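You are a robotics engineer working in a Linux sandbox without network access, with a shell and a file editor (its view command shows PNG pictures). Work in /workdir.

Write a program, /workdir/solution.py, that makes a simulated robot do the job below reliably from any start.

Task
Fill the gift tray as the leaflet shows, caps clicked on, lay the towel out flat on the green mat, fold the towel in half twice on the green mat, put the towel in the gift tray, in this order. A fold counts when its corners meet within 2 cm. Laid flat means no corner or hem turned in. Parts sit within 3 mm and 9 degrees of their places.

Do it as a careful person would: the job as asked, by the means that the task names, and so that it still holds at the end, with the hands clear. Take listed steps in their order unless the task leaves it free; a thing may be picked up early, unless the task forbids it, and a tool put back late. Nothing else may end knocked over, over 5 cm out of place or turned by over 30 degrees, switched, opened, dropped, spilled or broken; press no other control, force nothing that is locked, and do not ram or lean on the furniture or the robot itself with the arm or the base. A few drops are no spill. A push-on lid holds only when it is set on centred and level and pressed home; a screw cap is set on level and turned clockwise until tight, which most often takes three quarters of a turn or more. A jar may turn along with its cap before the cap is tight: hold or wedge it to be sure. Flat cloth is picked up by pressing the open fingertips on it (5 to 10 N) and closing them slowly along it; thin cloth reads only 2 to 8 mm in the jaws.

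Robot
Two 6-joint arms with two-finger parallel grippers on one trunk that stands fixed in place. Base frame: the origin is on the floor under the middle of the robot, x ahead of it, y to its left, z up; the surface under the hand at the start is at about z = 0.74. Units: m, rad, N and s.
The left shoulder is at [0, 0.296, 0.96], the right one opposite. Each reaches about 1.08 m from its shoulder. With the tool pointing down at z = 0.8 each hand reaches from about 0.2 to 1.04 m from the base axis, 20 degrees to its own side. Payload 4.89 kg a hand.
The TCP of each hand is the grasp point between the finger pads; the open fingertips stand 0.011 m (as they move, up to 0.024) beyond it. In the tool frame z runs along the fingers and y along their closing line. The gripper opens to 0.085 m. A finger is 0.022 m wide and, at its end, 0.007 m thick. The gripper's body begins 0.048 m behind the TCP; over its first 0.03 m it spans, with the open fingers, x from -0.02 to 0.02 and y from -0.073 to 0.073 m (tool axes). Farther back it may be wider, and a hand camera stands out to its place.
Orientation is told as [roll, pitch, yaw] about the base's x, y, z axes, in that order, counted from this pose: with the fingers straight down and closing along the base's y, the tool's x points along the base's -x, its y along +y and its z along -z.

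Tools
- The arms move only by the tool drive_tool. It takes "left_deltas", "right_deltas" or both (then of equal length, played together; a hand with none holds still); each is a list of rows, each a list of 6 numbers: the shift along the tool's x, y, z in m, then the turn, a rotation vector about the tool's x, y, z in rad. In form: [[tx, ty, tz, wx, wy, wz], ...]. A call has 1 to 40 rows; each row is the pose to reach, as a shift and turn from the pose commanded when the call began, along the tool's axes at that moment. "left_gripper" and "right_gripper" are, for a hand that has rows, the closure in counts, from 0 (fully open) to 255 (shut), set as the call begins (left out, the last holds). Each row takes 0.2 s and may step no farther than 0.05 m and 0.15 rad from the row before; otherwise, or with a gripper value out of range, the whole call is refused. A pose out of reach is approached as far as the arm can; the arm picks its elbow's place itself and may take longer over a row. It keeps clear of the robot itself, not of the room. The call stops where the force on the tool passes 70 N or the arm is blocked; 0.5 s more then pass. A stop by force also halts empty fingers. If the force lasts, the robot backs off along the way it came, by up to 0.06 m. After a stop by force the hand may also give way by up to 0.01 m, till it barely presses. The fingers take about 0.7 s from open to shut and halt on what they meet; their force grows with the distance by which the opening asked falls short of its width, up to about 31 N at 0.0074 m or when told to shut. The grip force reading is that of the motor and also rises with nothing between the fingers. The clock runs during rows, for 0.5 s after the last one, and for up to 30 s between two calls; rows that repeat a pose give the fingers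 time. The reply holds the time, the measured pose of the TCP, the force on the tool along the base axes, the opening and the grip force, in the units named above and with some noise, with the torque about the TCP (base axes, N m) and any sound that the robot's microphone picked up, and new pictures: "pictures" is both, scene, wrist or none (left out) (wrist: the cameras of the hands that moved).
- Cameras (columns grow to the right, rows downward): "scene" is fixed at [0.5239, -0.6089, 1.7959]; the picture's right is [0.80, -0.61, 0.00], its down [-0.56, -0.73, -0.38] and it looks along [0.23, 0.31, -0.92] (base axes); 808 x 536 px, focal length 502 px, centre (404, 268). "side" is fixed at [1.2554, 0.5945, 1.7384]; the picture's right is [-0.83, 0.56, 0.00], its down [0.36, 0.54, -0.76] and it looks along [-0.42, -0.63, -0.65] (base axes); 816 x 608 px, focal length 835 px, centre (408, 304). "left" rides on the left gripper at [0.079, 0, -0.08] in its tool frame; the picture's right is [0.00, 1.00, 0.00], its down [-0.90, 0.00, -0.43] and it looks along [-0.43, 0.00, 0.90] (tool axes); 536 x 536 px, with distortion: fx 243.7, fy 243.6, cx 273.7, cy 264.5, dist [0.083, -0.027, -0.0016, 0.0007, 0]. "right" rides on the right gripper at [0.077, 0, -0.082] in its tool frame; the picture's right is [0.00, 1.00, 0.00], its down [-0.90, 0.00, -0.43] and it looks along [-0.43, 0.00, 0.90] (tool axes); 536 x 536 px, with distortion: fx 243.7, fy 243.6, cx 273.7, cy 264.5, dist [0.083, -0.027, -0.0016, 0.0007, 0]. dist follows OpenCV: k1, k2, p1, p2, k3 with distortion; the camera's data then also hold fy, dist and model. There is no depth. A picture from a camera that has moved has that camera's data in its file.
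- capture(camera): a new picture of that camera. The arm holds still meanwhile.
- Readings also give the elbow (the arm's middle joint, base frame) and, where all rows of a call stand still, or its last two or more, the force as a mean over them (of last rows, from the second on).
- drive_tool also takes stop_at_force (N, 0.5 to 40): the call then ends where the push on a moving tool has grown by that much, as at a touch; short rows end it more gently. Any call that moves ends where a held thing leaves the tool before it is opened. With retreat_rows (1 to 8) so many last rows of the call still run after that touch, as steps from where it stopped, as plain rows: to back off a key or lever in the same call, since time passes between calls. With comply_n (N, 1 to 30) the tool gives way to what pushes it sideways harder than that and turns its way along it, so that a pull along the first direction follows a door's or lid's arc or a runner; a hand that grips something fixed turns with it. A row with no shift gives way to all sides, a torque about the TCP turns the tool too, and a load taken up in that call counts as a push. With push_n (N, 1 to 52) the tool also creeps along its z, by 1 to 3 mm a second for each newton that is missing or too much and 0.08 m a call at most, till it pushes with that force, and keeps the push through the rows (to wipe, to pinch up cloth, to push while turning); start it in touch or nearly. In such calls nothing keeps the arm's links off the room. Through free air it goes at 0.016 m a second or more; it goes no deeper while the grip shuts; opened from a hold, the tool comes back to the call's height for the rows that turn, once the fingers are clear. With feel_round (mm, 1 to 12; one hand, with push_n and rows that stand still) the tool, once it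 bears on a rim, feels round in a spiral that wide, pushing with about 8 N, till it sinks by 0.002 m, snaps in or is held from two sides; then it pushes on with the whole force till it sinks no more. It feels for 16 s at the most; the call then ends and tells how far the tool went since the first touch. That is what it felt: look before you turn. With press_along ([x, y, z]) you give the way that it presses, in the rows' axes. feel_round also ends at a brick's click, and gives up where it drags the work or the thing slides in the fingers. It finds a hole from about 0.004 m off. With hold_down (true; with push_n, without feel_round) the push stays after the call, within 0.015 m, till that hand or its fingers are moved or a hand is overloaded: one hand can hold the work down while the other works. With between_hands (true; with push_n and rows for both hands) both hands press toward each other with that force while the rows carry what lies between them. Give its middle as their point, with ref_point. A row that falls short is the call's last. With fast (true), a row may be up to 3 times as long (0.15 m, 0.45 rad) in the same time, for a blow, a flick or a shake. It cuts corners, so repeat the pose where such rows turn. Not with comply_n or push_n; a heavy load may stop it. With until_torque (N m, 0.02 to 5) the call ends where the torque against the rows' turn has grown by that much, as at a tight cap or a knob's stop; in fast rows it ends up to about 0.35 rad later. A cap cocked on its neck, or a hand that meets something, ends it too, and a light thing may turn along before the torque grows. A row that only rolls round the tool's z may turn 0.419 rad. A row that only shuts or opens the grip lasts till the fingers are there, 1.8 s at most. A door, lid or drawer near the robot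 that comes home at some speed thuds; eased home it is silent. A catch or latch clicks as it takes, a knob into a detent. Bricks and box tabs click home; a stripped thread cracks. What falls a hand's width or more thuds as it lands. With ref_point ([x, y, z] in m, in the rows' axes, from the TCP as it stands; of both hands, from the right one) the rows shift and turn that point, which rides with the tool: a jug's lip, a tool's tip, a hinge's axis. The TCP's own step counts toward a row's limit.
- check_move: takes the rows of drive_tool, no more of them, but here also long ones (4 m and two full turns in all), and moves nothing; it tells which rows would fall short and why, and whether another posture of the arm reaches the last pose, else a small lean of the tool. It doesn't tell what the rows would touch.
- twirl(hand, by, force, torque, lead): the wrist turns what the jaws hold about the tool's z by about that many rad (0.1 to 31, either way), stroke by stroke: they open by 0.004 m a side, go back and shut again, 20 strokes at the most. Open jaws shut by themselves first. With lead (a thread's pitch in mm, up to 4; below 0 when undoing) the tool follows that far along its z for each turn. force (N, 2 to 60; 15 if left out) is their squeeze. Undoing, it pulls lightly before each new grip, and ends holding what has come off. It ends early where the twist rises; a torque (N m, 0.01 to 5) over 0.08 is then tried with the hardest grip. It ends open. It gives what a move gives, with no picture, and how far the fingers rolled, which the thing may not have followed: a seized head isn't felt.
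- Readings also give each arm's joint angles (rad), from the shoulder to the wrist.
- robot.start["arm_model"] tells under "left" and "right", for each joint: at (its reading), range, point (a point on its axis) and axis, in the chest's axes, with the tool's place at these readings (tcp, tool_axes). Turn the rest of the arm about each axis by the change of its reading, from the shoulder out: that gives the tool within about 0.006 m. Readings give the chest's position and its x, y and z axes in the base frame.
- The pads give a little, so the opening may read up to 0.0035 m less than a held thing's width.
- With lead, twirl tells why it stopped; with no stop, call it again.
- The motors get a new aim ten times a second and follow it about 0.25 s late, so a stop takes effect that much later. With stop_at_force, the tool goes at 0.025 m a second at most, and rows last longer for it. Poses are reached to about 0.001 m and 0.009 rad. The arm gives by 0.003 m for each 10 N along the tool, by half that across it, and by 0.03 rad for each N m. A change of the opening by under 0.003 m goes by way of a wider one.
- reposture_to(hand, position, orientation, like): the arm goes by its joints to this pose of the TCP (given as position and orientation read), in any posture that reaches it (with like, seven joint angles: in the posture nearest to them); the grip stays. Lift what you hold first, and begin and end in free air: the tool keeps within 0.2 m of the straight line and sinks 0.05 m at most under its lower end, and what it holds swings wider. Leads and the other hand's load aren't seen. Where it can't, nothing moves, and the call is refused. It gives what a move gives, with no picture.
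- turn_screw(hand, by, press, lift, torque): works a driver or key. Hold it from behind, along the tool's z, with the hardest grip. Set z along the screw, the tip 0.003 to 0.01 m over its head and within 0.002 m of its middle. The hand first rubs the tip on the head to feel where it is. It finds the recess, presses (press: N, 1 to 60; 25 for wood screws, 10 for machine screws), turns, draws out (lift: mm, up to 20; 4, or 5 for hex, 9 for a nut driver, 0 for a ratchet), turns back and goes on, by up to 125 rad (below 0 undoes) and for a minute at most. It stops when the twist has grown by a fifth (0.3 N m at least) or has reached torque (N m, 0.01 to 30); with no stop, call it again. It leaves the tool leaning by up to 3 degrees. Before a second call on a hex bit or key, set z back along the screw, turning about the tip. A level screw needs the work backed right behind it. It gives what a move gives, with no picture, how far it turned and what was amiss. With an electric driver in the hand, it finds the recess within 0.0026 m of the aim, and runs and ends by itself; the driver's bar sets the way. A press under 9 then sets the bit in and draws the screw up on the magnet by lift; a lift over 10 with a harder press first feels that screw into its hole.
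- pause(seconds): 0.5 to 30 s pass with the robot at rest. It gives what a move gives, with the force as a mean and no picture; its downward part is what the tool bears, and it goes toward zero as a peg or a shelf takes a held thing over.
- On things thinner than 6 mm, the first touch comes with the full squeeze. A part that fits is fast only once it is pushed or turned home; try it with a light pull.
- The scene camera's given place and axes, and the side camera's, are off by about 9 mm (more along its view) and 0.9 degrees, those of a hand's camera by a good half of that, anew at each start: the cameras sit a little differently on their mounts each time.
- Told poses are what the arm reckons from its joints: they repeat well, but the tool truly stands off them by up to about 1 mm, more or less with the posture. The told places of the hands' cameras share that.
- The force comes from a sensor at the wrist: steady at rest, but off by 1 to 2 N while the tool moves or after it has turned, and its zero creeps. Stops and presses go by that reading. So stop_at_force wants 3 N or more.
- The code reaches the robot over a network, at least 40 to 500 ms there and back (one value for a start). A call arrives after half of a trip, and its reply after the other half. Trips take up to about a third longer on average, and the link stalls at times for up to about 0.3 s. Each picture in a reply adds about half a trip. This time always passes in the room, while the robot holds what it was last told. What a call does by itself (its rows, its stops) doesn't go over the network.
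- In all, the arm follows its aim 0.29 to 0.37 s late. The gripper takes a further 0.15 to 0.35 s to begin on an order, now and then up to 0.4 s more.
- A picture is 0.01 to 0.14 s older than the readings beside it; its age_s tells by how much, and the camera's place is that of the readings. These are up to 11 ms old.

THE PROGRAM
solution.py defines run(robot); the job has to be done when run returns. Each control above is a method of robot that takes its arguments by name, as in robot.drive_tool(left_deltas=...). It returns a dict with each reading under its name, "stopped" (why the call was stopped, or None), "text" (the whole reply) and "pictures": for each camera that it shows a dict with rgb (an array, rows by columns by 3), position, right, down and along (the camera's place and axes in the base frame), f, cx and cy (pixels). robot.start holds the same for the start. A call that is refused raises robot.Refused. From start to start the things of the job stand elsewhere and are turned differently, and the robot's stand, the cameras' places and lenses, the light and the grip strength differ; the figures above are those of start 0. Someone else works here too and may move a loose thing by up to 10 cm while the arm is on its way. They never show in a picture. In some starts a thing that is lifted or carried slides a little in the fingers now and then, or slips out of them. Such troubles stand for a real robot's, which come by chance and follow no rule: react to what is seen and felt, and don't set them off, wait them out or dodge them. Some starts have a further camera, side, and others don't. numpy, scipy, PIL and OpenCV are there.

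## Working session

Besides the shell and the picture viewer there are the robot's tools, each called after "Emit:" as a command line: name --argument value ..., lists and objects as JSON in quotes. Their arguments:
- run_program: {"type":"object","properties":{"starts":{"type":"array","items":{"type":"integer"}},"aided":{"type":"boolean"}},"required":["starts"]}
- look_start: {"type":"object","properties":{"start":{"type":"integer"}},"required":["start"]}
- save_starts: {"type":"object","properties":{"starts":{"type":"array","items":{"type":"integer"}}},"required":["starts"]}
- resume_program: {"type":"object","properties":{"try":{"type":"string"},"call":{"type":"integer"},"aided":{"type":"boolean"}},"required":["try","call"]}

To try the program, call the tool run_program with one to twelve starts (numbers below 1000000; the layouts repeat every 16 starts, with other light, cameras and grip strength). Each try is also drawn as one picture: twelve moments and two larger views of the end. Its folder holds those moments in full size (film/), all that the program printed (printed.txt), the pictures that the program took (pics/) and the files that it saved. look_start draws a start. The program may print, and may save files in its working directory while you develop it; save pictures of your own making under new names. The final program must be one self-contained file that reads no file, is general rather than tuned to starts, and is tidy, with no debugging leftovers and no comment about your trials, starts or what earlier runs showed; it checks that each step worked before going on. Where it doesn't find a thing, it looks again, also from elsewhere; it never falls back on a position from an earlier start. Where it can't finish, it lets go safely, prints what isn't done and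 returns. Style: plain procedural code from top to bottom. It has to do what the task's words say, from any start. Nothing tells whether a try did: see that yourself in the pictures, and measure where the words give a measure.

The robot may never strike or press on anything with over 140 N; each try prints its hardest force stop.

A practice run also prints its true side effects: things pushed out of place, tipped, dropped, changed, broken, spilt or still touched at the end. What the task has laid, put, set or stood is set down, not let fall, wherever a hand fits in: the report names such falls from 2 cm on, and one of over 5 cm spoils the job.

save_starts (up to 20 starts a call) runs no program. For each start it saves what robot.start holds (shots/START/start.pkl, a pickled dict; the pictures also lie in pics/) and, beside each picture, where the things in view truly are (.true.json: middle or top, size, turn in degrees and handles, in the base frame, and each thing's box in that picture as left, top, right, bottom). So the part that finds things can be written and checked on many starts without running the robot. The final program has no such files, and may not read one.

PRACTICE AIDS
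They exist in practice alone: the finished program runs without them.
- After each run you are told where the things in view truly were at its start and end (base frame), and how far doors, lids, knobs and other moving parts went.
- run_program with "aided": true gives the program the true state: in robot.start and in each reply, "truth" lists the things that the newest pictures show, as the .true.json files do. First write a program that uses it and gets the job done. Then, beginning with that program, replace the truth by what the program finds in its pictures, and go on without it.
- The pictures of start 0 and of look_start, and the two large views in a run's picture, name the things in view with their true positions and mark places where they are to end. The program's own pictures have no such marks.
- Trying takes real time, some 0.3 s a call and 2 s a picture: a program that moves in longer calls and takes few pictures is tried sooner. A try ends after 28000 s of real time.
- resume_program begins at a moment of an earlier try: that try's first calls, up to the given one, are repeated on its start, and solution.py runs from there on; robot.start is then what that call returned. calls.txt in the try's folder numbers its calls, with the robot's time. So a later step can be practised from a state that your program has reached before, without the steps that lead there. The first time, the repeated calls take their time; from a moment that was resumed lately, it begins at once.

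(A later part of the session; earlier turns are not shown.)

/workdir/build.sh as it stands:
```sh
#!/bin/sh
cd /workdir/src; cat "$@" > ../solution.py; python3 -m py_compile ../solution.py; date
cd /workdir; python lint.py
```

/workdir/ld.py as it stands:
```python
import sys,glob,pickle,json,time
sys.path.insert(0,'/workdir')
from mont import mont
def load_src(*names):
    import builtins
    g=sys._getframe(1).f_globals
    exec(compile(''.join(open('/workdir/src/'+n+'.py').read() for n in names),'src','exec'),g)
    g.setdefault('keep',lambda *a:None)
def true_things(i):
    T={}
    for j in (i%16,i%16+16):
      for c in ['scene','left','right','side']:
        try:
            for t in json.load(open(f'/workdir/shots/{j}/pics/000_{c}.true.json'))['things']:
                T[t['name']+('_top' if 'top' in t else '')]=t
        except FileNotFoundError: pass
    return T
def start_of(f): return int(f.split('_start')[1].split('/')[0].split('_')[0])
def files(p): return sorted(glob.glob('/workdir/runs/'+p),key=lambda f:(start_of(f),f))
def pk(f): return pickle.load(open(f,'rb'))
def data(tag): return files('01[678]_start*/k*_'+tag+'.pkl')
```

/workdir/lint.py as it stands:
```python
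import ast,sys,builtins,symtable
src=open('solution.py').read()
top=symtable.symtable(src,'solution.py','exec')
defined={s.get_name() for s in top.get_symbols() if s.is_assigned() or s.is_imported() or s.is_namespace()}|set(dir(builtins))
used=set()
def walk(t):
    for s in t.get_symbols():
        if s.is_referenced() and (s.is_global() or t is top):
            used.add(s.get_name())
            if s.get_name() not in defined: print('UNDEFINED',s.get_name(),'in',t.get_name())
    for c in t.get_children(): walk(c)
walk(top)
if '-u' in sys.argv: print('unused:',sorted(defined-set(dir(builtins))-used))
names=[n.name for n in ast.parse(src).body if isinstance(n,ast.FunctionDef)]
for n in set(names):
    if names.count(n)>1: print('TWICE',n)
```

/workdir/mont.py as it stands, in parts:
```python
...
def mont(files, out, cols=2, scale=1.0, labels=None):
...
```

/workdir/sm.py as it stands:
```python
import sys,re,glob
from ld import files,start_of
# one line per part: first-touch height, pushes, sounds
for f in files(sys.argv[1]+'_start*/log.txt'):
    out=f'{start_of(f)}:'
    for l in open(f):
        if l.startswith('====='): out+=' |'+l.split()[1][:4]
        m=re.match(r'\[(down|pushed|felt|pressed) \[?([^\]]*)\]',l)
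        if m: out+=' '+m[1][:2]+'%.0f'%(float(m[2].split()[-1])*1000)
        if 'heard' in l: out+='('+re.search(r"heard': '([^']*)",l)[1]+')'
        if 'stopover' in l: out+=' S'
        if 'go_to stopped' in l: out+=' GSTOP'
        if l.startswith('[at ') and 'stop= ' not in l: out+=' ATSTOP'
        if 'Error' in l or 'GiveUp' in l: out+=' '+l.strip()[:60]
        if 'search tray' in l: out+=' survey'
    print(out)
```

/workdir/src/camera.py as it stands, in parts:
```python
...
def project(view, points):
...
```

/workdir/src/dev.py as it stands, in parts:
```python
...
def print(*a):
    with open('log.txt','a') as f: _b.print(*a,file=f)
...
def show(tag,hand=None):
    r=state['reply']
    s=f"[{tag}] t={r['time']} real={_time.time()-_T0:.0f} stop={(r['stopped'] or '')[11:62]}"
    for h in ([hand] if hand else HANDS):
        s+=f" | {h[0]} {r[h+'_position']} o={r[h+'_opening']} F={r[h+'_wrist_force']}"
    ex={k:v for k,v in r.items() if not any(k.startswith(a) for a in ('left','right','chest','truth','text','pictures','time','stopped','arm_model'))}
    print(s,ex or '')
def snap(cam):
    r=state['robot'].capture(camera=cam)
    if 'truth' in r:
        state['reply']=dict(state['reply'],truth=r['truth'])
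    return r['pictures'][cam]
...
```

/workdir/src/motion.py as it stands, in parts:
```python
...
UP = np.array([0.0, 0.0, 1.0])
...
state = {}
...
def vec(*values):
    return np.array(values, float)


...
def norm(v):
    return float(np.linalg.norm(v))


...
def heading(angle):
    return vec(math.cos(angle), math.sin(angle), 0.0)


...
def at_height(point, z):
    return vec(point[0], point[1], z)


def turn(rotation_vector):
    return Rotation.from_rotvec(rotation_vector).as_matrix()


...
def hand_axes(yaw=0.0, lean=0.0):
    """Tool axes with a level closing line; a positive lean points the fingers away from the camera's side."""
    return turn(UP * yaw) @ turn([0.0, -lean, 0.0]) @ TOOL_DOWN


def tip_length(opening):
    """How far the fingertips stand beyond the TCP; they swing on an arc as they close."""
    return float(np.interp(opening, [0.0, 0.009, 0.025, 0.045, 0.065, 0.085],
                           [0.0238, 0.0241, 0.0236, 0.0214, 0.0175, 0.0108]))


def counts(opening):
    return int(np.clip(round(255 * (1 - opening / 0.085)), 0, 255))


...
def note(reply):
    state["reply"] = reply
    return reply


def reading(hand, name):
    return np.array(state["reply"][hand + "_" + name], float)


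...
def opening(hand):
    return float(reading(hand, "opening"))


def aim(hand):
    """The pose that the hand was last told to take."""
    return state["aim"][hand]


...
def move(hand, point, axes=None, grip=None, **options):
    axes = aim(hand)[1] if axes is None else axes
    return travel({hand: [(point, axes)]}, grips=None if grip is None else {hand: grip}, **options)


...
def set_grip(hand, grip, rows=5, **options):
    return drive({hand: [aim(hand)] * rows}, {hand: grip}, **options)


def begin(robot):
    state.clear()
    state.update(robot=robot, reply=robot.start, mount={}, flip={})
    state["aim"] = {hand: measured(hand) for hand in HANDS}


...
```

View /workdir/runs/020_start11/film.png

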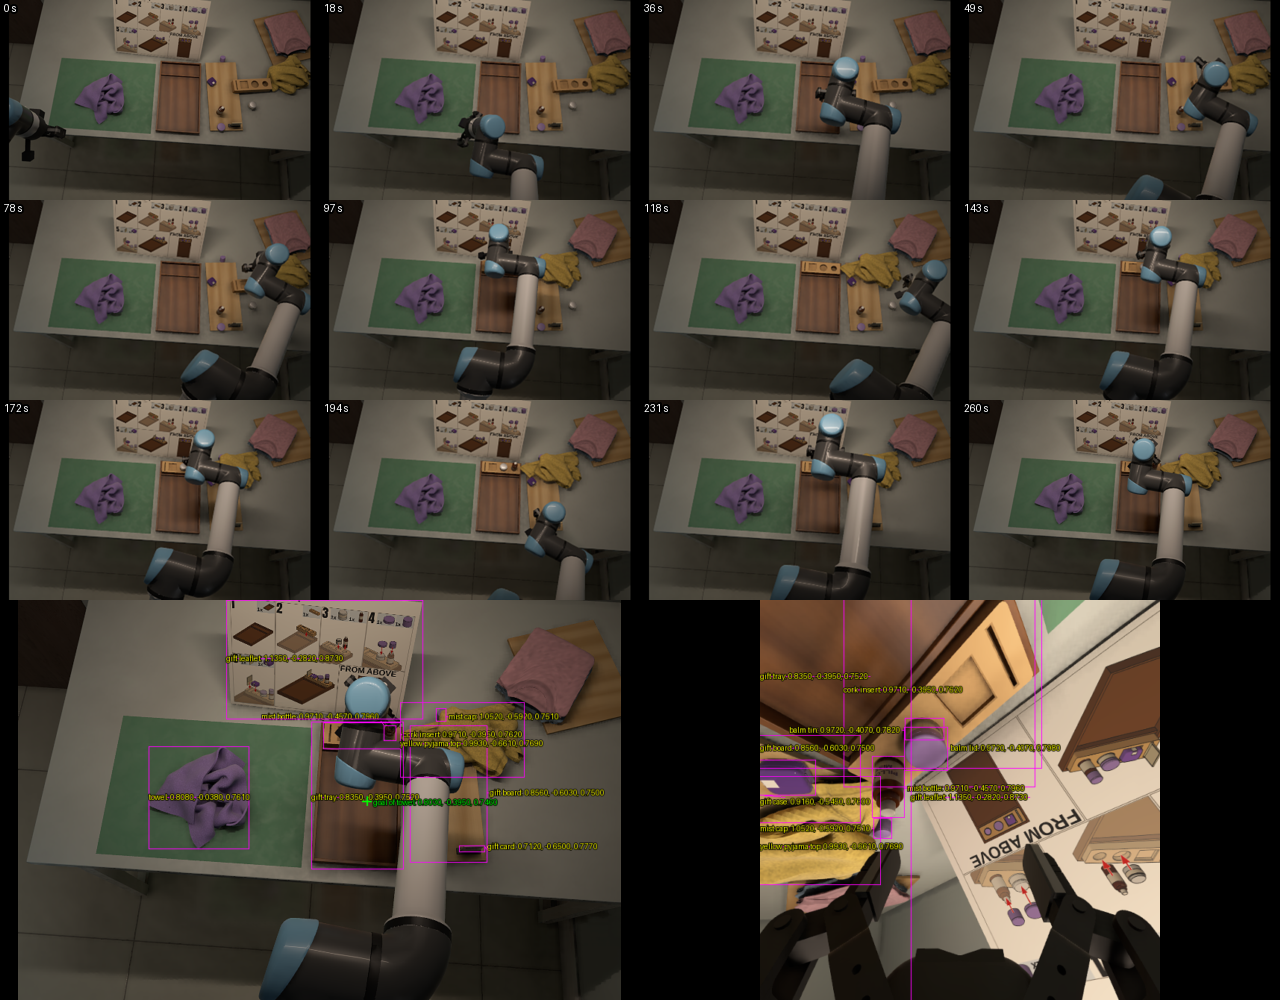

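```bash
cd /workdir && sed -n '/===== cap/,$p' runs/020_start9/log.txt | cut -c1-190 | grep -v 'expected\|goal\|releas' | head -24; sed -n '/===== card/,/===== case/p' runs/020_start24/log.txt | cut -c1-190 | grep -v 'expected\|goal\|releas' | sed -n 4,9p;  sed -n '/===== insert/,/===== tin/p' runs/020_start11/log.txt | cut -c1-190 | grep -v 'expected\|goal\|releas'
```

```text
===== cap
   refit bottle true [0.921, -0.456, 0.796] y -43.0 t 0 err [-0.4 -0.  -1.5] yaw -89.9 tilt 0.3 0.71
   locate cap true [0.59, -0.638, 0.753] y -82.0 t 90 err [-0.9  0.4 -1.7] yaw 103.2 tilt 90.6 0.62
[at cap] t=277.0 real=364 stop= | r [0.5714, -0.6401, 0.7677] o=0.039 F=[0.0, 0.1, 0.2] 
[shut] t=279.4 real=366 stop= | r [0.5714, -0.6401, 0.7678] o=0.0256 F=[-0.1, 0.1, 0.2] 
[lifted] t=281.4 real=370 stop= | r [0.5715, -0.6397, 0.7883] o=0.0256 F=[0.2, 0.0, -0.4] 
   in hand cap true [0.59, -0.637, 0.774] y -82.0 t 90 err [-0.3  0.2 -1.6] yaw -26.1 tilt 90.2 0.6
[go_to stopped] t=285.6 real=377 stop=row 16 (right hand): the held thing left the tool;  | r [0.766, -0.5442, 0.8831] o=0.0 F=[2.8, 1.6, 2.6] 
   in hand cap true [0.9, -0.549, 0.764] y -166.0 t 90 err [-122.9   13.    99.9] yaw -68.3 tilt 49.1 0.23
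[down -0.0033] t=299.7 real=394 stop=row 18 (right hand): the force on the tool changed  | r [0.9112, -0.4745, 0.843] o=0.0 F=[-1.3, 0.1, 3.9] 
[pressed [-0.0053 -0.0023 -0.0289]] t=303.2 real=400 stop= | r [0.9113, -0.4738, 0.8174] o=0.0 F=[0.2, 0.5, 0.6] 
===== card
   refit insert true [0.943, -0.388, 0.762] y -87.0 t 0 err [-21.5  -4.1  -1.2] yaw -90.1 tilt 0.0 0.13
   locate card true [0.637, -0.635, 0.777] y -180.0 t 0 err [-0.3  0.5 -0.1] yaw 0.2 tilt 0.0 0.46
[at card] t=331.4 real=430 stop= | r [0.6366, -0.6344, 0.8045] o=0.0176 F=[0.0, -0.2, 0.2] 
[shut] t=334.0 real=433 stop= | r [0.6368, -0.6344, 0.8046] o=0.0026 F=[1.0, 0.1, 0.4] 
[lifted] t=336.0 real=437 stop= | r [0.6366, -0.6345, 0.8244] o=0.0026 F=[-0.7, -0.2, -0.2] 
   in hand card true [0.637, -0.635, 0.797] y -180.0 t 0 err [-0.9  0.1 -0.7] yaw -0.3 tilt 0.7 0.75
   in hand card true [0.922, -0.316, 0.809] y -90.0 t 0 err [-0.6  0.3 -0.3] yaw -90.4 tilt 0.7 0.59
   insert here insert true [0.943, -0.388, 0.762] y -87.0 t 0 err [-21.   -4.   -1.3] yaw -89.2 tilt 0.9 0.17569457598235894
[down 0.0187] t=343.6 real=448 stop=row 5 (right hand): the force on the tool changed b | r [0.9213, -0.3162, 0.8314] o=0.0026 F=[-0.3, -0.3, 0.5] 
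[pushed [-0.0002 -0.      0.0186]] t=347.2 real=455 stop= | r [0.9215, -0.3161, 0.8313] o=0.0026 F=[-1.4, 0.0, 7.1] 
[felt [0.003  0.0011 0.0183]] t=364.7 real=497 stop= | r [0.9247, -0.315, 0.831] o=0.0026 F=[-1.3, 1.7, 7.5] {'the right tool went since the first touch': [0.0032, 0.0009, -0.0002]}
===== case
[at card] t=264.2 real=360 stop= | r [0.6362, -0.6842, 0.8046] o=0.0168 F=[0.2, 0.0, 0.4] 
[shut] t=266.5 real=362 stop= | r [0.6363, -0.6842, 0.8046] o=0.0024 F=[0.8, 0.1, 0.1] 
[lifted] t=268.2 real=365 stop= | r [0.6362, -0.6842, 0.8239] o=0.0024 F=[-0.2, -0.4, -0.7] 
   in hand card true [0.637, -0.685, 0.797] y -180.0 t 0 err [-1.1 -0.2 -1.4] yaw 0.1 tilt 0.7 0.68
[go_to stopped] t=271.6 real=370 stop=row 14 (right hand): the held thing left the tool;  | r [0.807, -0.4939, 0.8479] o=0.0 F=[0.9, 3.8, 1.4] 
   in hand card true [0.74, -0.552, 0.762] y -90.0 t 68 err [65.9 59.2 57.9] yaw -125.8 tilt 0.4 0.15
===== insert
   refit tray true [0.835, -0.395, 0.752] y -90.0 t 0 err [-0.6 -0.  -0.9] yaw 0.1 tilt 0.0 0.86
   locate insert true [0.909, -0.732, 0.763] y -82.0 t 4 err [-1.2  0.1 -0.8] yaw -81.9 tilt 2.7 0.66
[at insert] t=83.6 real=123 stop= | r [0.907, -0.7313, 0.7873] o=0.0692 F=[0.1, -0.1, -0.1] 
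[shut] t=85.8 real=127 stop= | r [0.9071, -0.7313, 0.7875] o=0.0548 F=[0.2, 0.0, 0.0] 
[lifted] t=87.5 real=134 stop= | r [0.907, -0.7317, 0.8068] o=0.0548 F=[0.4, -0.1, -1.3] 
   in hand insert true [0.907, -0.732, 0.783] y -82.0 t 4 err [-0.3 -0.6 -2.4] yaw -82.1 tilt 2.6 0.65
   in hand insert true [0.97, -0.394, 0.786] y -90.0 t 1 err [-0.4 -0.9 -2. ] yaw -90.1 tilt 0.4 0.67
[down 0.0119] t=94.3 real=173 stop=row 7 (right hand): the force on the tool changed b | r [0.9699, -0.3927, 0.7979] o=0.0548 F=[-0.3, -0.5, 1.6] 
[pushed [-0.001   0.0006  0.0118]] t=97.4 real=179 stop= | r [0.9699, -0.3927, 0.7978] o=0.0548 F=[1.0, 0.1, 7.9] 
[felt [-0.0004 -0.0001  0.0006]] t=101.4 real=197 stop=row 4 (right hand): it sank and bears again, or is  | r [0.9705, -0.3934, 0.7866] o=0.0548 F=[0.3, 0.2, 1.0] {'the right tool went sinc
===== tin
```

```bash
cd /workdir; cat > t12.py <<'E'
from vis import *
ims=[]
for f in data('insert'):
    if start_of(f)%16 in (11,1,15,9):
        vs,T=pk(f)
        for v in vs[:3 if start_of(f)%16==11 else 1]: ims.append((255*(v['rgb'][...,::-1]/255.)**0.8).astype(np.uint8))
mont(ims,'v/a.png',3,1.0)
E
python t12.py
```

```text
(no output)
```

View /workdir/v/a.png

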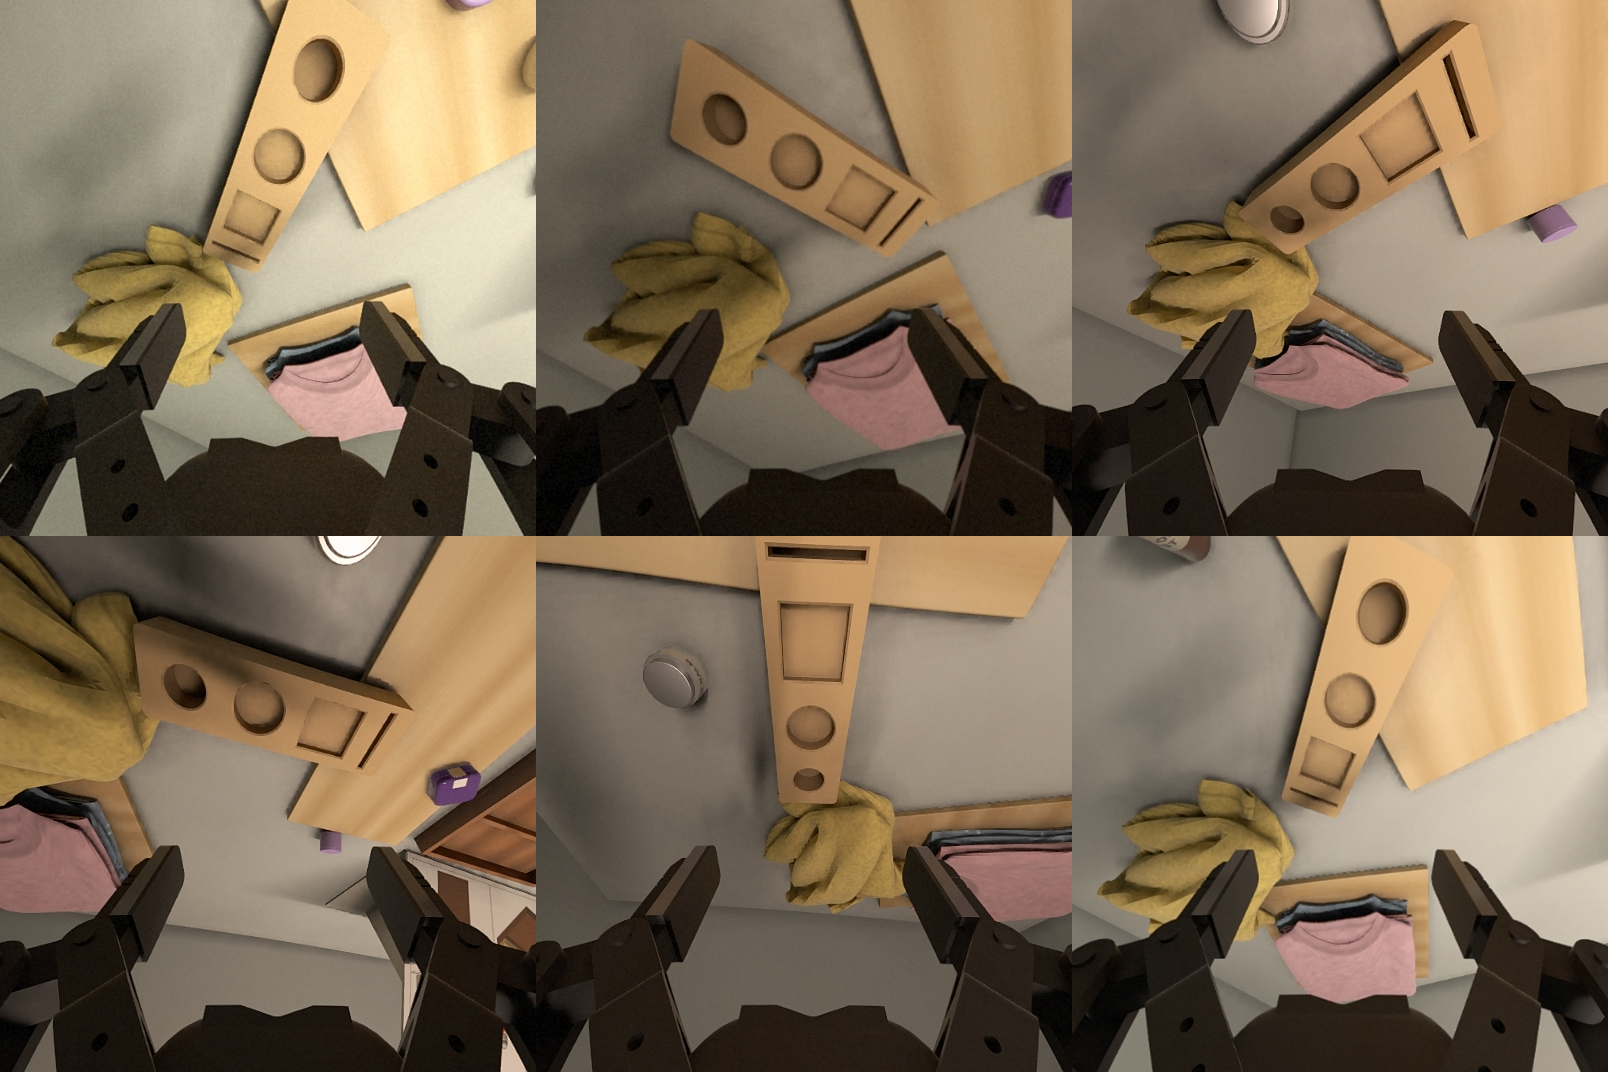

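```bash
cd /workdir && sed -n 20,30p runs/020_start11/calls.txt | cut -c1-150; cat > src/e6.py <<'E'

def run(robot):
    begin(robot)
    for k in range(5):
        move('right',aim('right')[0]+UP*(0.025 if k else 0.001),step=0.006,rest=4,pictures='both')
        show('up','right')
        for t in state['reply']['truth']:
            if 'yellow' in t['name']: print(t)
E
./build.sh motion.py camera.py shapes.py dev.py e6.py
```

```text
20 64.8 s drive_tool
21 68.3 s drive_tool
22 71.7 s drive_tool
23 75.2 s drive_tool
24 77.6 s drive_tool
25 81.7 s drive_tool
26 83.6 s drive_tool
27 85.8 s drive_tool
28 87.5 s drive_tool
29 92.2 s drive_tool
30 94.3 s drive_tool
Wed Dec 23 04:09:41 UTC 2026
```

Emit:
resume_program --try "020_start11" --call 27 --aided true

```text
start 11: the program ran to its end; ended at 98 s after 5 calls; force stops 0; side effects: gift insert is still touched; picture: runs/021_start11/film.png
truly, at the start (base frame, m): cork insert middle [0.909, -0.732, 0.763], turned -82.0 degrees; mist bottle middle [0.769, -0.582, 0.791], turned -145.0 degrees; balm tin middle [0.812, -0.735, 0.756], turned 88.0 degrees; gift case middle [0.916, -0.545, 0.76], turned -49.0 degrees; gift card middle [0.712, -0.65, 0.777], turned -175.0 degrees; mist cap middle [1.043, -0.599, 0.756], turned -27.0 degrees; balm lid middle [0.7, -0.59, 0.757], turned -97.0 degrees; towel middle [0.808, -0.038, 0.761], its own corners [[0.73, -0.099, 0.773], [0.678, -0.036, 0.743], [0.732, -0.021, 0.754], [0.894, -0.12, 0.743]], 29% lying open; green mat top [0.825, -0.04, 0.74], turned 90.0 degrees; gift tray top [0.803, -0.395, 0.746], turned -90.0 degrees
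truly, at the end (base frame, m): cork insert middle [0.908, -0.732, 0.864], turned -82.0 degrees; mist bottle middle [0.769, -0.582, 0.791], turned -145.0 degrees; balm tin middle [0.812, -0.735, 0.756], turned 88.0 degrees; gift case middle [0.916, -0.545, 0.76], turned -49.0 degrees; gift card middle [0.712, -0.65, 0.777], turned -175.0 degrees; mist cap middle [1.043, -0.599, 0.756], turned -27.0 degrees; balm lid middle [0.7, -0.59, 0.757], turned -97.0 degrees; towel middle [0.808, -0.038, 0.761], its own corners [[0.73, -0.099, 0.773], [0.678, -0.036, 0.743], [0.732, -0.021, 0.754], [0.894, -0.12, 0.743]], 29% lying open; green mat top [0.825, -0.04, 0.74], turned 90.0 degrees; gift tray top [0.803, -0.395, 0.746], turned -90.0 degrees; gift board middle [0.856, -0.603, 0.75], turned -175.0 degrees; yellow pyjama top middle [0.975, -0.911, 0.778], its own corners (two of the hem, then the upper outer ends) [[0.916, -0.88, 0.742], [0.943, -0.985, 0.741], [0.979, -1.012, 0.741], [0.927, -0.823, 0.809]], the middle of its top edge [1.074, -0.936, 0.755], 20% lying open; folded pyjama top middle [1.194, -0.917, 0.784], turned 109.0 degrees; folded pyjama top middle [1.186, -0.923, 0.762], turned 108.0 degrees; laundry board middle [1.191, -0.921, 0.745], turned -72.0 degrees; gift tray middle [0.835, -0.395, 0.752], turned -90.0 degrees
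```

```bash
cd /workdir && cut -c1-330 runs/021_start11/log.txt; python - <<'E'
from vis import *
fs=sorted(glob.glob('runs/021_start11/pics/*.png')); print([f[-14:] for f in fs])
ims=[]
for f in fs:
    im=cv2.imread(f)
    if 'scene' in f: im=cv2.resize(im[300:536,500:800],None,fx=2,fy=2)
    elif 'right' not in f: continue
    ims.append((255*(im/255.)**0.7).astype(np.uint8))
mont([ims[i] for i in (-10,-6,-2,-9,-5,-1)],'v/a.png',3,1.0)
E
```

```text
[up] t=87.5 real=79 stop= | r [0.9069, -0.7315, 0.788] o=0.0548 F=[0.4, -0.3, -0.3] 
{'name': 'yellow pyjama top', 'centre': [0.98, -0.915, 0.769], 'corners': [[0.891, -0.842, 0.747], [0.968, -1.027, 0.751], [1.095, -0.945, 0.752], [0.984, -0.815, 0.777]], 'top_z': 0.815, 'own_corners': [[0.917, -0.897, 0.742], [0.946, -0.985, 0.742], [0.978, -1.012, 0.741], [0.937, -0.835, 0.741]], 'lies_open': 0.2, 'neck': [1.
[up] t=90.1 real=88 stop= | r [0.907, -0.7318, 0.813] o=0.0548 F=[0.2, -0.2, -1.2] 
{'name': 'yellow pyjama top', 'centre': [0.98, -0.915, 0.769], 'corners': [[0.893, -0.84, 0.755], [0.967, -1.027, 0.751], [1.095, -0.945, 0.752], [0.984, -0.815, 0.778]], 'top_z': 0.815, 'own_corners': [[0.917, -0.897, 0.742], [0.946, -0.985, 0.742], [0.978, -1.012, 0.741], [0.937, -0.833, 0.745]], 'lies_open': 0.2, 'neck': [1.0
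[up] t=92.7 real=98 stop= | r [0.9073, -0.732, 0.8381] o=0.0548 F=[-0.1, -0.2, -1.3] 
{'name': 'yellow pyjama top', 'centre': [0.979, -0.914, 0.771], 'corners': [[0.89, -0.84, 0.773], [0.967, -1.027, 0.751], [1.095, -0.945, 0.752], [0.964, -0.812, 0.772]], 'top_z': 0.814, 'own_corners': [[0.917, -0.896, 0.742], [0.946, -0.985, 0.742], [0.978, -1.012, 0.741], [0.932, -0.826, 0.765]], 'lies_open': 0.2, 'neck': [1.0
[up] t=95.2 real=110 stop= | r [0.9072, -0.7312, 0.8633] o=0.0548 F=[0.1, -0.2, -0.9] 
{'name': 'yellow pyjama top', 'centre': [0.978, -0.914, 0.774], 'corners': [[0.88, -0.908, 0.764], [0.966, -1.027, 0.75], [1.095, -0.945, 0.752], [0.96, -0.811, 0.791]], 'top_z': 0.835, 'own_corners': [[0.918, -0.893, 0.742], [0.945, -0.985, 0.741], [0.979, -1.012, 0.741], [0.928, -0.823, 0.787]], 'lies_open': 0.2, 'neck': [1.07
[up] t=97.8 real=122 stop= | r [0.9075, -0.7311, 0.8884] o=0.0548 F=[0.1, 0.0, -1.1] 
{'name': 'yellow pyjama top', 'centre': [0.975, -0.911, 0.778], 'corners': [[0.876, -0.909, 0.772], [0.969, -1.027, 0.754], [1.095, -0.945, 0.752], [0.958, -0.81, 0.811]], 'top_z': 0.857, 'own_corners': [[0.916, -0.88, 0.742], [0.943, -0.985, 0.741], [0.979, -1.012, 0.741], [0.927, -0.823, 0.809]], 'lies_open': 0.2, 'neck': [1.0
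['/041_right.png', '/041_scene.png', '/042_right.png', '/042_scene.png', '/043_right.png', '/043_scene.png', '/044_right.png', '/044_scene.png', '/045_right.png', '/045_scene.png']
```

View /workdir/v/a.png

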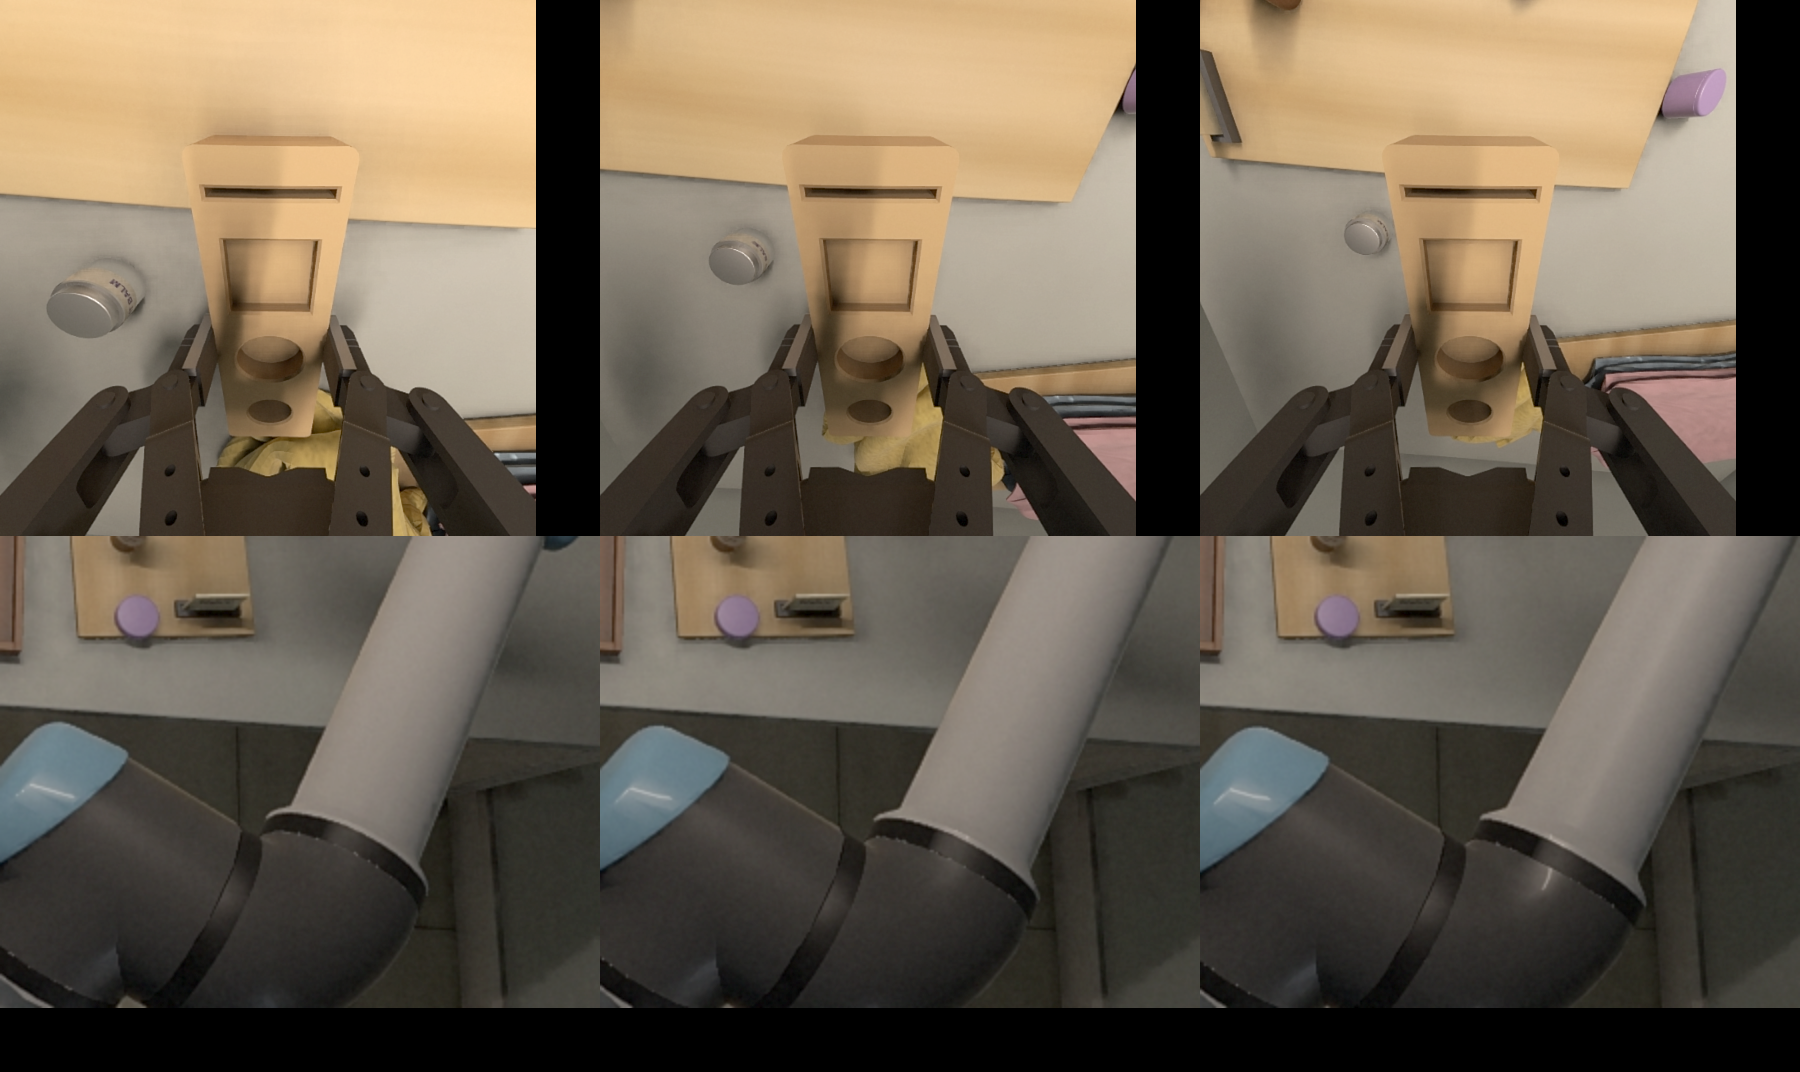

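```bash
cd /workdir && cat > src/e6.py <<'E'

def rep(tag):
    snap('scene')
    T={t['name']:t for t in state['reply']['truth'] if 'centre' in t}
    y=T.get('yellow pyjama top'); 
    print(tag,state['reply']['time'],reading('right','position'),reading('right','wrist_force'),opening('right'),y and (y['centre'],y['own_corners'][3],y['top_z']))
def run(robot):
    begin(robot)
    p,R=aim('right'); ax=heading(math.radians(-82))
    rep('start')
    move('right',p+UP*0.02,step=0.006,rest=2); rep('up')
    for a in (0.5,-0.5,0):
        move('right',p+UP*0.02+(ax*0.09-turn(UP*a)@ax*0.09),turn(UP*a)@R,step=0.01,turn_step=0.1,rest=2); rep('yaw %s'%a)
    for h in (0.1,0.15,0.2):
        move('right',p+UP*h,R,step=0.015,rest=6); rep('h %s'%h)
    note(robot.pause(seconds=6)); rep('wait')
    snap('right')
E
./build.sh motion.py camera.py shapes.py dev.py e6.py
```

```text
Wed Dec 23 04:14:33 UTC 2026
```

Emit:
resume_program --try "020_start11" --call 27 --aided true

```text
start 11: the program ran to its end; ended at 109 s after 18 calls; force stops 0; side effects: pyjama top was pushed out of place; gift insert is still touched; picture: runs/022_start11/film.png
truly, at the start (base frame, m): cork insert middle [0.909, -0.732, 0.763], turned -82.0 degrees; mist bottle middle [0.769, -0.582, 0.791], turned -145.0 degrees; balm tin middle [0.812, -0.735, 0.756], turned 88.0 degrees; gift case middle [0.916, -0.545, 0.76], turned -49.0 degrees; gift card middle [0.712, -0.65, 0.777], turned -175.0 degrees; mist cap middle [1.043, -0.599, 0.756], turned -27.0 degrees; balm lid middle [0.7, -0.59, 0.757], turned -97.0 degrees; towel middle [0.808, -0.038, 0.761], its own corners [[0.73, -0.099, 0.773], [0.678, -0.036, 0.743], [0.732, -0.021, 0.754], [0.894, -0.12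, 0.743]], 29% lying open; green mat top [0.825, -0.04, 0.74], turned 90.0 degrees; gift tray top [0.803, -0.395, 0.746], turned -90.0 degrees
truly, at the end (base frame, m): cork insert middle [0.905, -0.731, 0.932], turned -82.0 degrees; mist bottle middle [0.769, -0.582, 0.791], turned -145.0 degrees; balm tin middle [0.807, -0.739, 0.756], turned 87.0 degrees; gift case middle [0.916, -0.545, 0.76], turned -49.0 degrees; gift card middle [0.712, -0.65, 0.777], turned -175.0 degrees; mist cap middle [1.043, -0.599, 0.756], turned -27.0 degrees; balm lid middle [0.7, -0.59, 0.757], turned -97.0 degrees; towel middle [0.808, -0.038, 0.761], its own corners [[0.73, -0.099, 0.773], [0.678, -0.036, 0.743], [0.732, -0.021, 0.754], [0.894, -0.12, 0.743]], 29% lying open; green mat top [0.825, -0.04, 0.74], turned 90.0 degrees; gift tray top [0.803, -0.395, 0.746], turned -90.0 degrees; gift board middle [0.856, -0.603, 0.75], turned -175.0 degrees; yellow pyjama top middle [0.97, -0.906, 0.794], its own corners (two of the hem, then the upper outer ends) [[0.914, -0.873, 0.742], [0.941, -0.985, 0.741], [0.979, -1.012, 0.741], [0.922, -0.812, 0.875]], the middle of its top edge [1.074, -0.936, 0.756], 20% lying open; folded pyjama top middle [1.194, -0.917, 0.784], turned 109.0 degrees; folded pyjama top middle [1.186, -0.923, 0.762], turned 108.0 degrees; gift tray middle [0.835, -0.395, 0.752], turned -90.0 degrees; laundry board middle [1.191, -0.921, 0.745], turned -72.0 degrees
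```

```bash
cd /workdir && cut -c1-330 runs/022_start11/log.txt
```

```text
start 85.8 [ 0.9071 -0.7314  0.7873] [0.2 0.  0. ] 0.0548 ([0.98, -0.915, 0.769], [0.938, -0.835, 0.741], 0.815)
up 87.8 [ 0.907  -0.7316  0.8071] [-0.2 -0.6 -1.1] 0.0548 ([0.98, -0.915, 0.769], [0.937, -0.833, 0.741], 0.815)
yaw 0.5 90.2 [ 0.8663 -0.7483  0.8074] [ 0.9  0.6 -0.8] 0.0548 ([0.98, -0.914, 0.769], [0.937, -0.833, 0.741], 0.815)
yaw -0.5 92.8 [ 0.9284 -0.7389  0.8067] [-0.4 -0.8 -0.8] 0.0548 ([0.979, -0.915, 0.769], [0.936, -0.834, 0.741], 0.815)
yaw 0 94.6 [ 0.9072 -0.7314  0.8073] [ 0.2 -0.1 -0.5] 0.0548 ([0.979, -0.914, 0.769], [0.936, -0.833, 0.741], 0.815)
h 0.1 97.8 [ 0.9066 -0.7316  0.8875] [ 0.3 -0.2 -1.2] 0.0548 ([0.975, -0.91, 0.778], [0.922, -0.816, 0.813], 0.86)
h 0.15 100.6 [ 0.9069 -0.7311  0.9373] [ 0.4 -0.2 -1.4] 0.0548 ([0.973, -0.908, 0.79], [0.922, -0.814, 0.858], 0.906)
h 0.2 101.8 [ 0.9047 -0.7304  0.9551] [ 0.4 -0.4 -0.6] 0.0548 ([0.97, -0.906, 0.793], [0.922, -0.812, 0.874], 0.921)
wait 108.4 [ 0.905  -0.7306  0.9557] [ 0.1 -0.2 -0.9] 0.0548 ([0.97, -0.906, 0.794], [0.922, -0.812, 0.875], 0.921)
```

```bash
cd /workdir && cat > t12.py <<'E'
from vis import *
ims=[]
vs,T=pk([f for f in data('insert') if start_of(f)%16==11][0])
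vs=vs+pk(files('020_start11/k*locate_insert.pkl')[0])[0]
c=vec(0.9216,-0.8216,0.755)
for v in vs:
    q=project(v,c); half=0.06*243/norm(c-v['place']); z=265/half
    M=np.array([[z,0,265-z*q[0]],[0,z,265-z*q[1]]])
    im=cv2.warpAffine(v['rgb'][...,::-1].copy(),M,(530,530),flags=cv2.INTER_CUBIC)
    ims.append((255*(im/255.)**0.7).astype(np.uint8))
ims.append(cv2.resize(cv2.imread('runs/022_start11/film.png')[600:1000,300:700],(530,530)))
mont(ims,'v/a.png',3,1.0)
E
python t12.py
```

```text
(no output)
```

View /workdir/v/a.png

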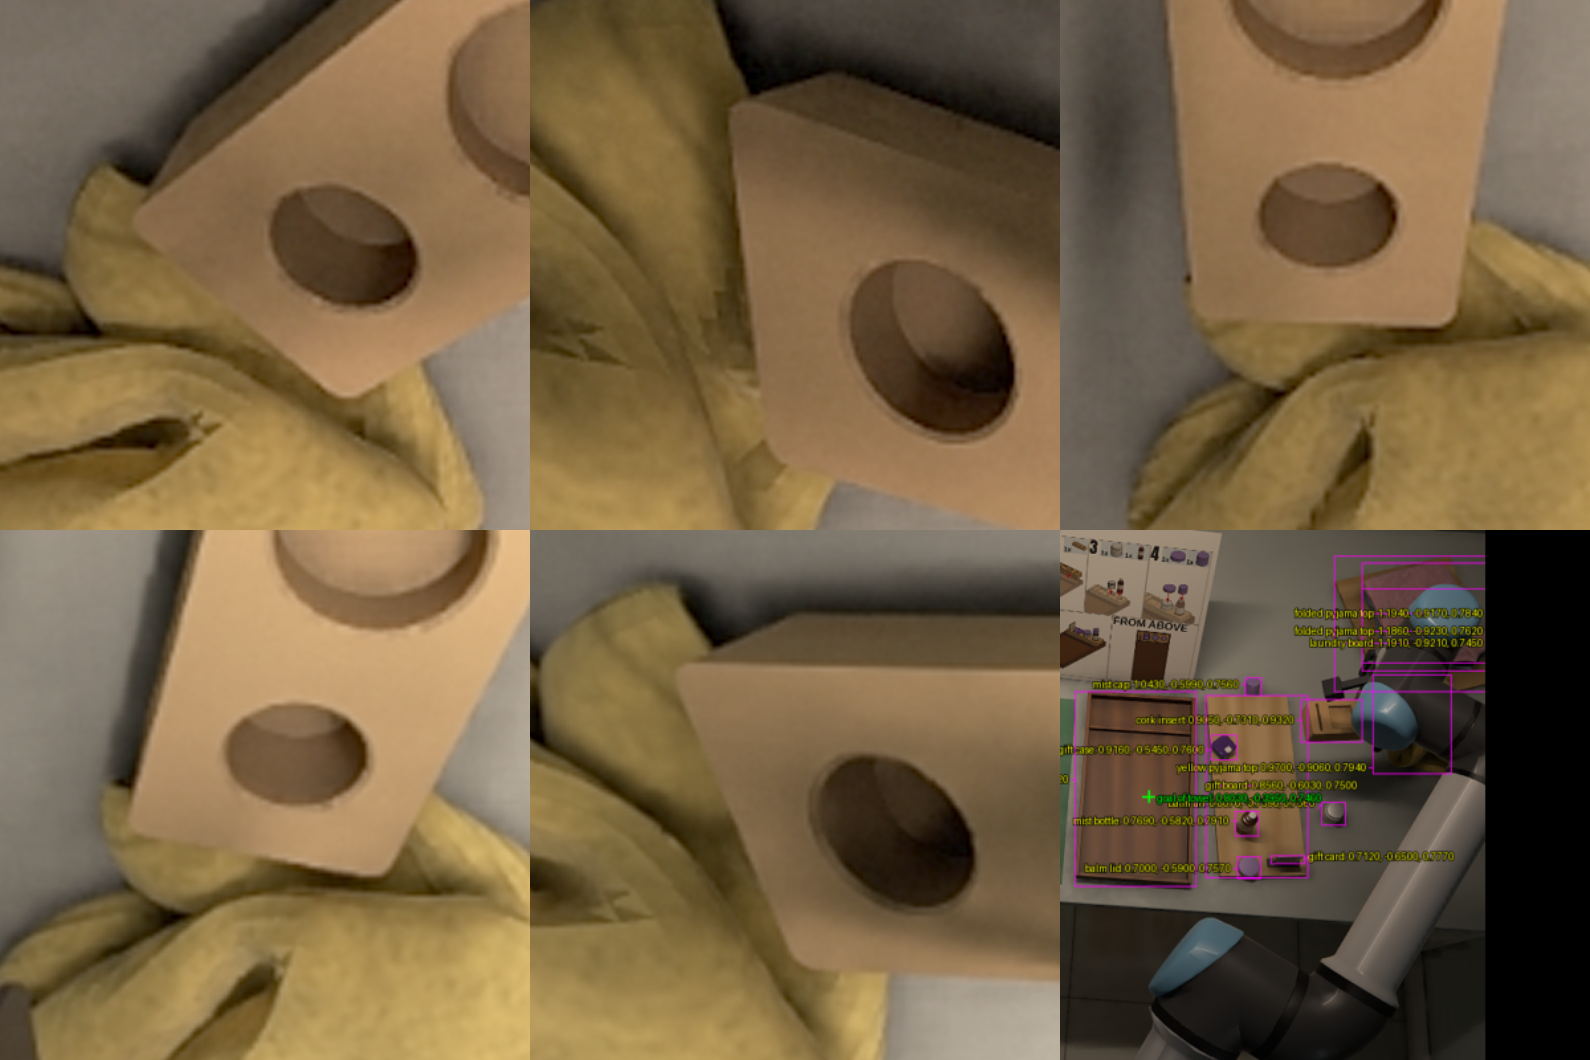

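```bash
cd /workdir && cat > src/e6.py <<'E'

def rep(tag):
    snap('scene')
    T={t['name']:t for t in state['reply']['truth'] if 'centre' in t}
    y=T.get('yellow pyjama top'); i=T.get('cork insert')
    print(tag,state['reply']['time'],(state['reply']['stopped'] or '')[:50],reading('right','position'),reading('right','wrist_force'),opening('right'),y and (y['centre'],y['own_corners'][3],y['top_z']),i and (i['centre'],i['yaw'],i['tilt']))
def run(robot):
    begin(robot)
    p0,R0=aim('right'); ax=heading(math.radians(-82)); c=vec(0.9082,-0.732,0.763)
    set_grip('right',counts(0.07)); move('right',p0+UP*0.04,step=0.01)
    R=hand_axes(math.radians(8),0.15)
    def at(w,z):
        return at_height(c+ax*(0.0955-w/2),z)-R[:,2]*tip_length(w)
    w=0.031
    move('right',at(w,0.80),R,grip=counts(w),step=0.01,rest=4); rep('over'); snap('right')
    move('right',at(w,0.742),R,step=0.004,stop_at_force=10); rep('down'); snap('right')
    print('tip z',(aim('right')[0]+R[:,2]*tip_length(w)))
    for w2 in (0.04,0.05,0.06,0.07,0.08):
        move('right',aim('right')[0]-ax*(w2-w)/2,R,grip=counts(w2),rest=4,push_n=12); w=w2; rep('open %s'%w)
    snap('right')
    set_grip('right',counts(0.076)); move('right',aim('right')[0]+UP*0.06,step=0.006,rest=2); rep('up'); snap('right')
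    i=[t for t in state['reply']['truth'] if t['name']=='cork insert'][0]
    R=hand_axes(math.radians(i['yaw']),0.0); g=vec(*i['centre'])+UP*0.0245
    move('right',g+UP*0.04,R,grip=counts(0.07),step=0.01); move('right',g,R,step=0.005,rest=2); set_grip('right',255)
    move('right',g+UP*0.1,step=0.01,rest=3); rep('lifted'); snap('right')
E
./build.sh motion.py camera.py shapes.py dev.py e6.py
```

```text
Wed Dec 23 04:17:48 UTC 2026
```

Emit:
resume_program --try "020_start11" --call 27 --aided true

```text
start 11: the program ran to its end; ended at 124 s after 29 calls; force stops 0; side effects: gift insert is still touched; picture: runs/023_start11/film.png
truly, at the start (base frame, m): cork insert middle [0.909, -0.732, 0.763], turned -82.0 degrees; mist bottle middle [0.769, -0.582, 0.791], turned -145.0 degrees; balm tin middle [0.812, -0.735, 0.756], turned 88.0 degrees; gift case middle [0.916, -0.545, 0.76], turned -49.0 degrees; gift card middle [0.712, -0.65, 0.777], turned -175.0 degrees; mist cap middle [1.043, -0.599, 0.756], turned -27.0 degrees; balm lid middle [0.7, -0.59, 0.757], turned -97.0 degrees; towel middle [0.808, -0.038, 0.761], its own corners [[0.73, -0.099, 0.773], [0.678, -0.036, 0.743], [0.732, -0.021, 0.754], [0.894, -0.12, 0.743]], 29% lying open; green mat top [0.825, -0.04, 0.74], turned 90.0 degrees; gift tray top [0.803, -0.395, 0.746], turned -90.0 degrees
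truly, at the end (base frame, m): cork insert middle [0.901, -0.685, 0.865], turned -84.0 degrees; mist bottle middle [0.768, -0.579, 0.791], turned -144.0 degrees; balm tin middle [0.812, -0.735, 0.756], turned 88.0 degrees; gift case middle [0.914, -0.541, 0.76], turned -48.0 degrees; gift card middle [0.711, -0.649, 0.777], turned -174.0 degrees; mist cap middle [1.042, -0.598, 0.756], turned -31.0 degrees; balm lid middle [0.698, -0.589, 0.757], turned -96.0 degrees; towel middle [0.808, -0.038, 0.761], its own corners [[0.73, -0.099, 0.773], [0.678, -0.036, 0.743], [0.732, -0.021, 0.754], [0.894, -0.12, 0.743]], 29% lying open; green mat top [0.825, -0.04, 0.74], turned 90.0 degrees; gift tray top [0.803, -0.395, 0.746], turned -90.0 degrees; gift board middle [0.855, -0.599, 0.75], turned -174.0 degrees; yellow pyjama top middle [0.966, -0.887, 0.778], its own corners (two of the hem, then the upper outer ends) [[0.913, -0.846, 0.742], [0.922, -0.958, 0.741], [0.971, -1.004, 0.741], [0.915, -0.772, 0.808]], the middle of its top edge [1.072, -0.934, 0.756], 22% lying open; gift tray middle [0.835, -0.395, 0.752], turned -90.0 degrees; folded pyjama top middle [1.194, -0.917, 0.783], turned 109.0 degrees; folded pyjama top middle [1.187, -0.923, 0.761], turned 107.0 degrees; laundry board middle [1.191, -0.921, 0.745], turned -72.0 degrees
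```

```bash
cd /workdir && cut -c1-330 runs/023_start11/log.txt; python - <<'E'
from vis import *
fs=sorted(glob.glob('runs/023_start11/pics/*right.png'))[-5:]
mont([cv2.imread(f)[200:536,80:460] for f in fs],'v/a.png',5,1.0)
E
```

```text
over 93.7  [ 0.9161 -0.8117  0.8222] [ 1.9  2.2 -0.9] 0.0312 ([0.98, -0.915, 0.769], [0.938, -0.835, 0.741], 0.815) ([0.907, -0.732, 0.764], -82.0, 3)
down 97.5 stopped in row 15 (right hand): the force on the t [ 0.9162 -0.812   0.7773] [0.1 0.  2.8] 0.0312 ([0.979, -0.914, 0.769], [0.938, -0.838, 0.741], 0.815) ([0.907, -0.731, 0.763], -82.0, 4)
tip z [ 0.91959475 -0.8115229   0.75461759]
open 0.04 99.3  [ 0.9158 -0.8084  0.7763] [-2.3 -3.1 10.8] 0.0404 ([0.979, -0.914, 0.769], [0.939, -0.837, 0.741], 0.815) ([0.906, -0.724, 0.763], -82.0, 5)
open 0.05 101.1  [ 0.9158 -0.8029  0.7746] [-1.7 -3.  11.8] 0.0508 ([0.979, -0.914, 0.769], [0.938, -0.835, 0.741], 0.815) ([0.905, -0.713, 0.764], -82.0, 5)
open 0.06 102.9  [ 0.9152 -0.7978  0.7728] [-0.9 -2.6 10.8] 0.0612 ([0.979, -0.912, 0.768], [0.938, -0.828, 0.741], 0.814) ([0.903, -0.703, 0.764], -82.0, 5)
open 0.07 104.7  [ 0.9148 -0.7928  0.7704] [-1.6 -2.6 11.7] 0.0708 ([0.977, -0.908, 0.768], [0.938, -0.819, 0.741], 0.813) ([0.902, -0.694, 0.765], -83.0, 6)
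open 0.08 106.5  [ 0.914  -0.7887  0.7664] [-0.8 -3.1 10.6] 0.0816 ([0.975, -0.904, 0.767], [0.935, -0.811, 0.741], 0.812) ([0.9, -0.685, 0.765], -84.0, 6)
up 112.0  [ 0.9147 -0.7865  0.82  ] [-0.4 -0.3 -0.4] 0.0764 ([0.975, -0.903, 0.767], [0.936, -0.811, 0.741], 0.812) ([0.901, -0.685, 0.765], -84.0, 6)
lifted 123.9  [ 0.9009 -0.6848  0.8901] [-1.8 -3.  -1. ] 0.0552 ([0.966, -0.887, 0.778], [0.915, -0.772, 0.808], 0.858) ([0.901, -0.685, 0.865], -84.0, 6)
```

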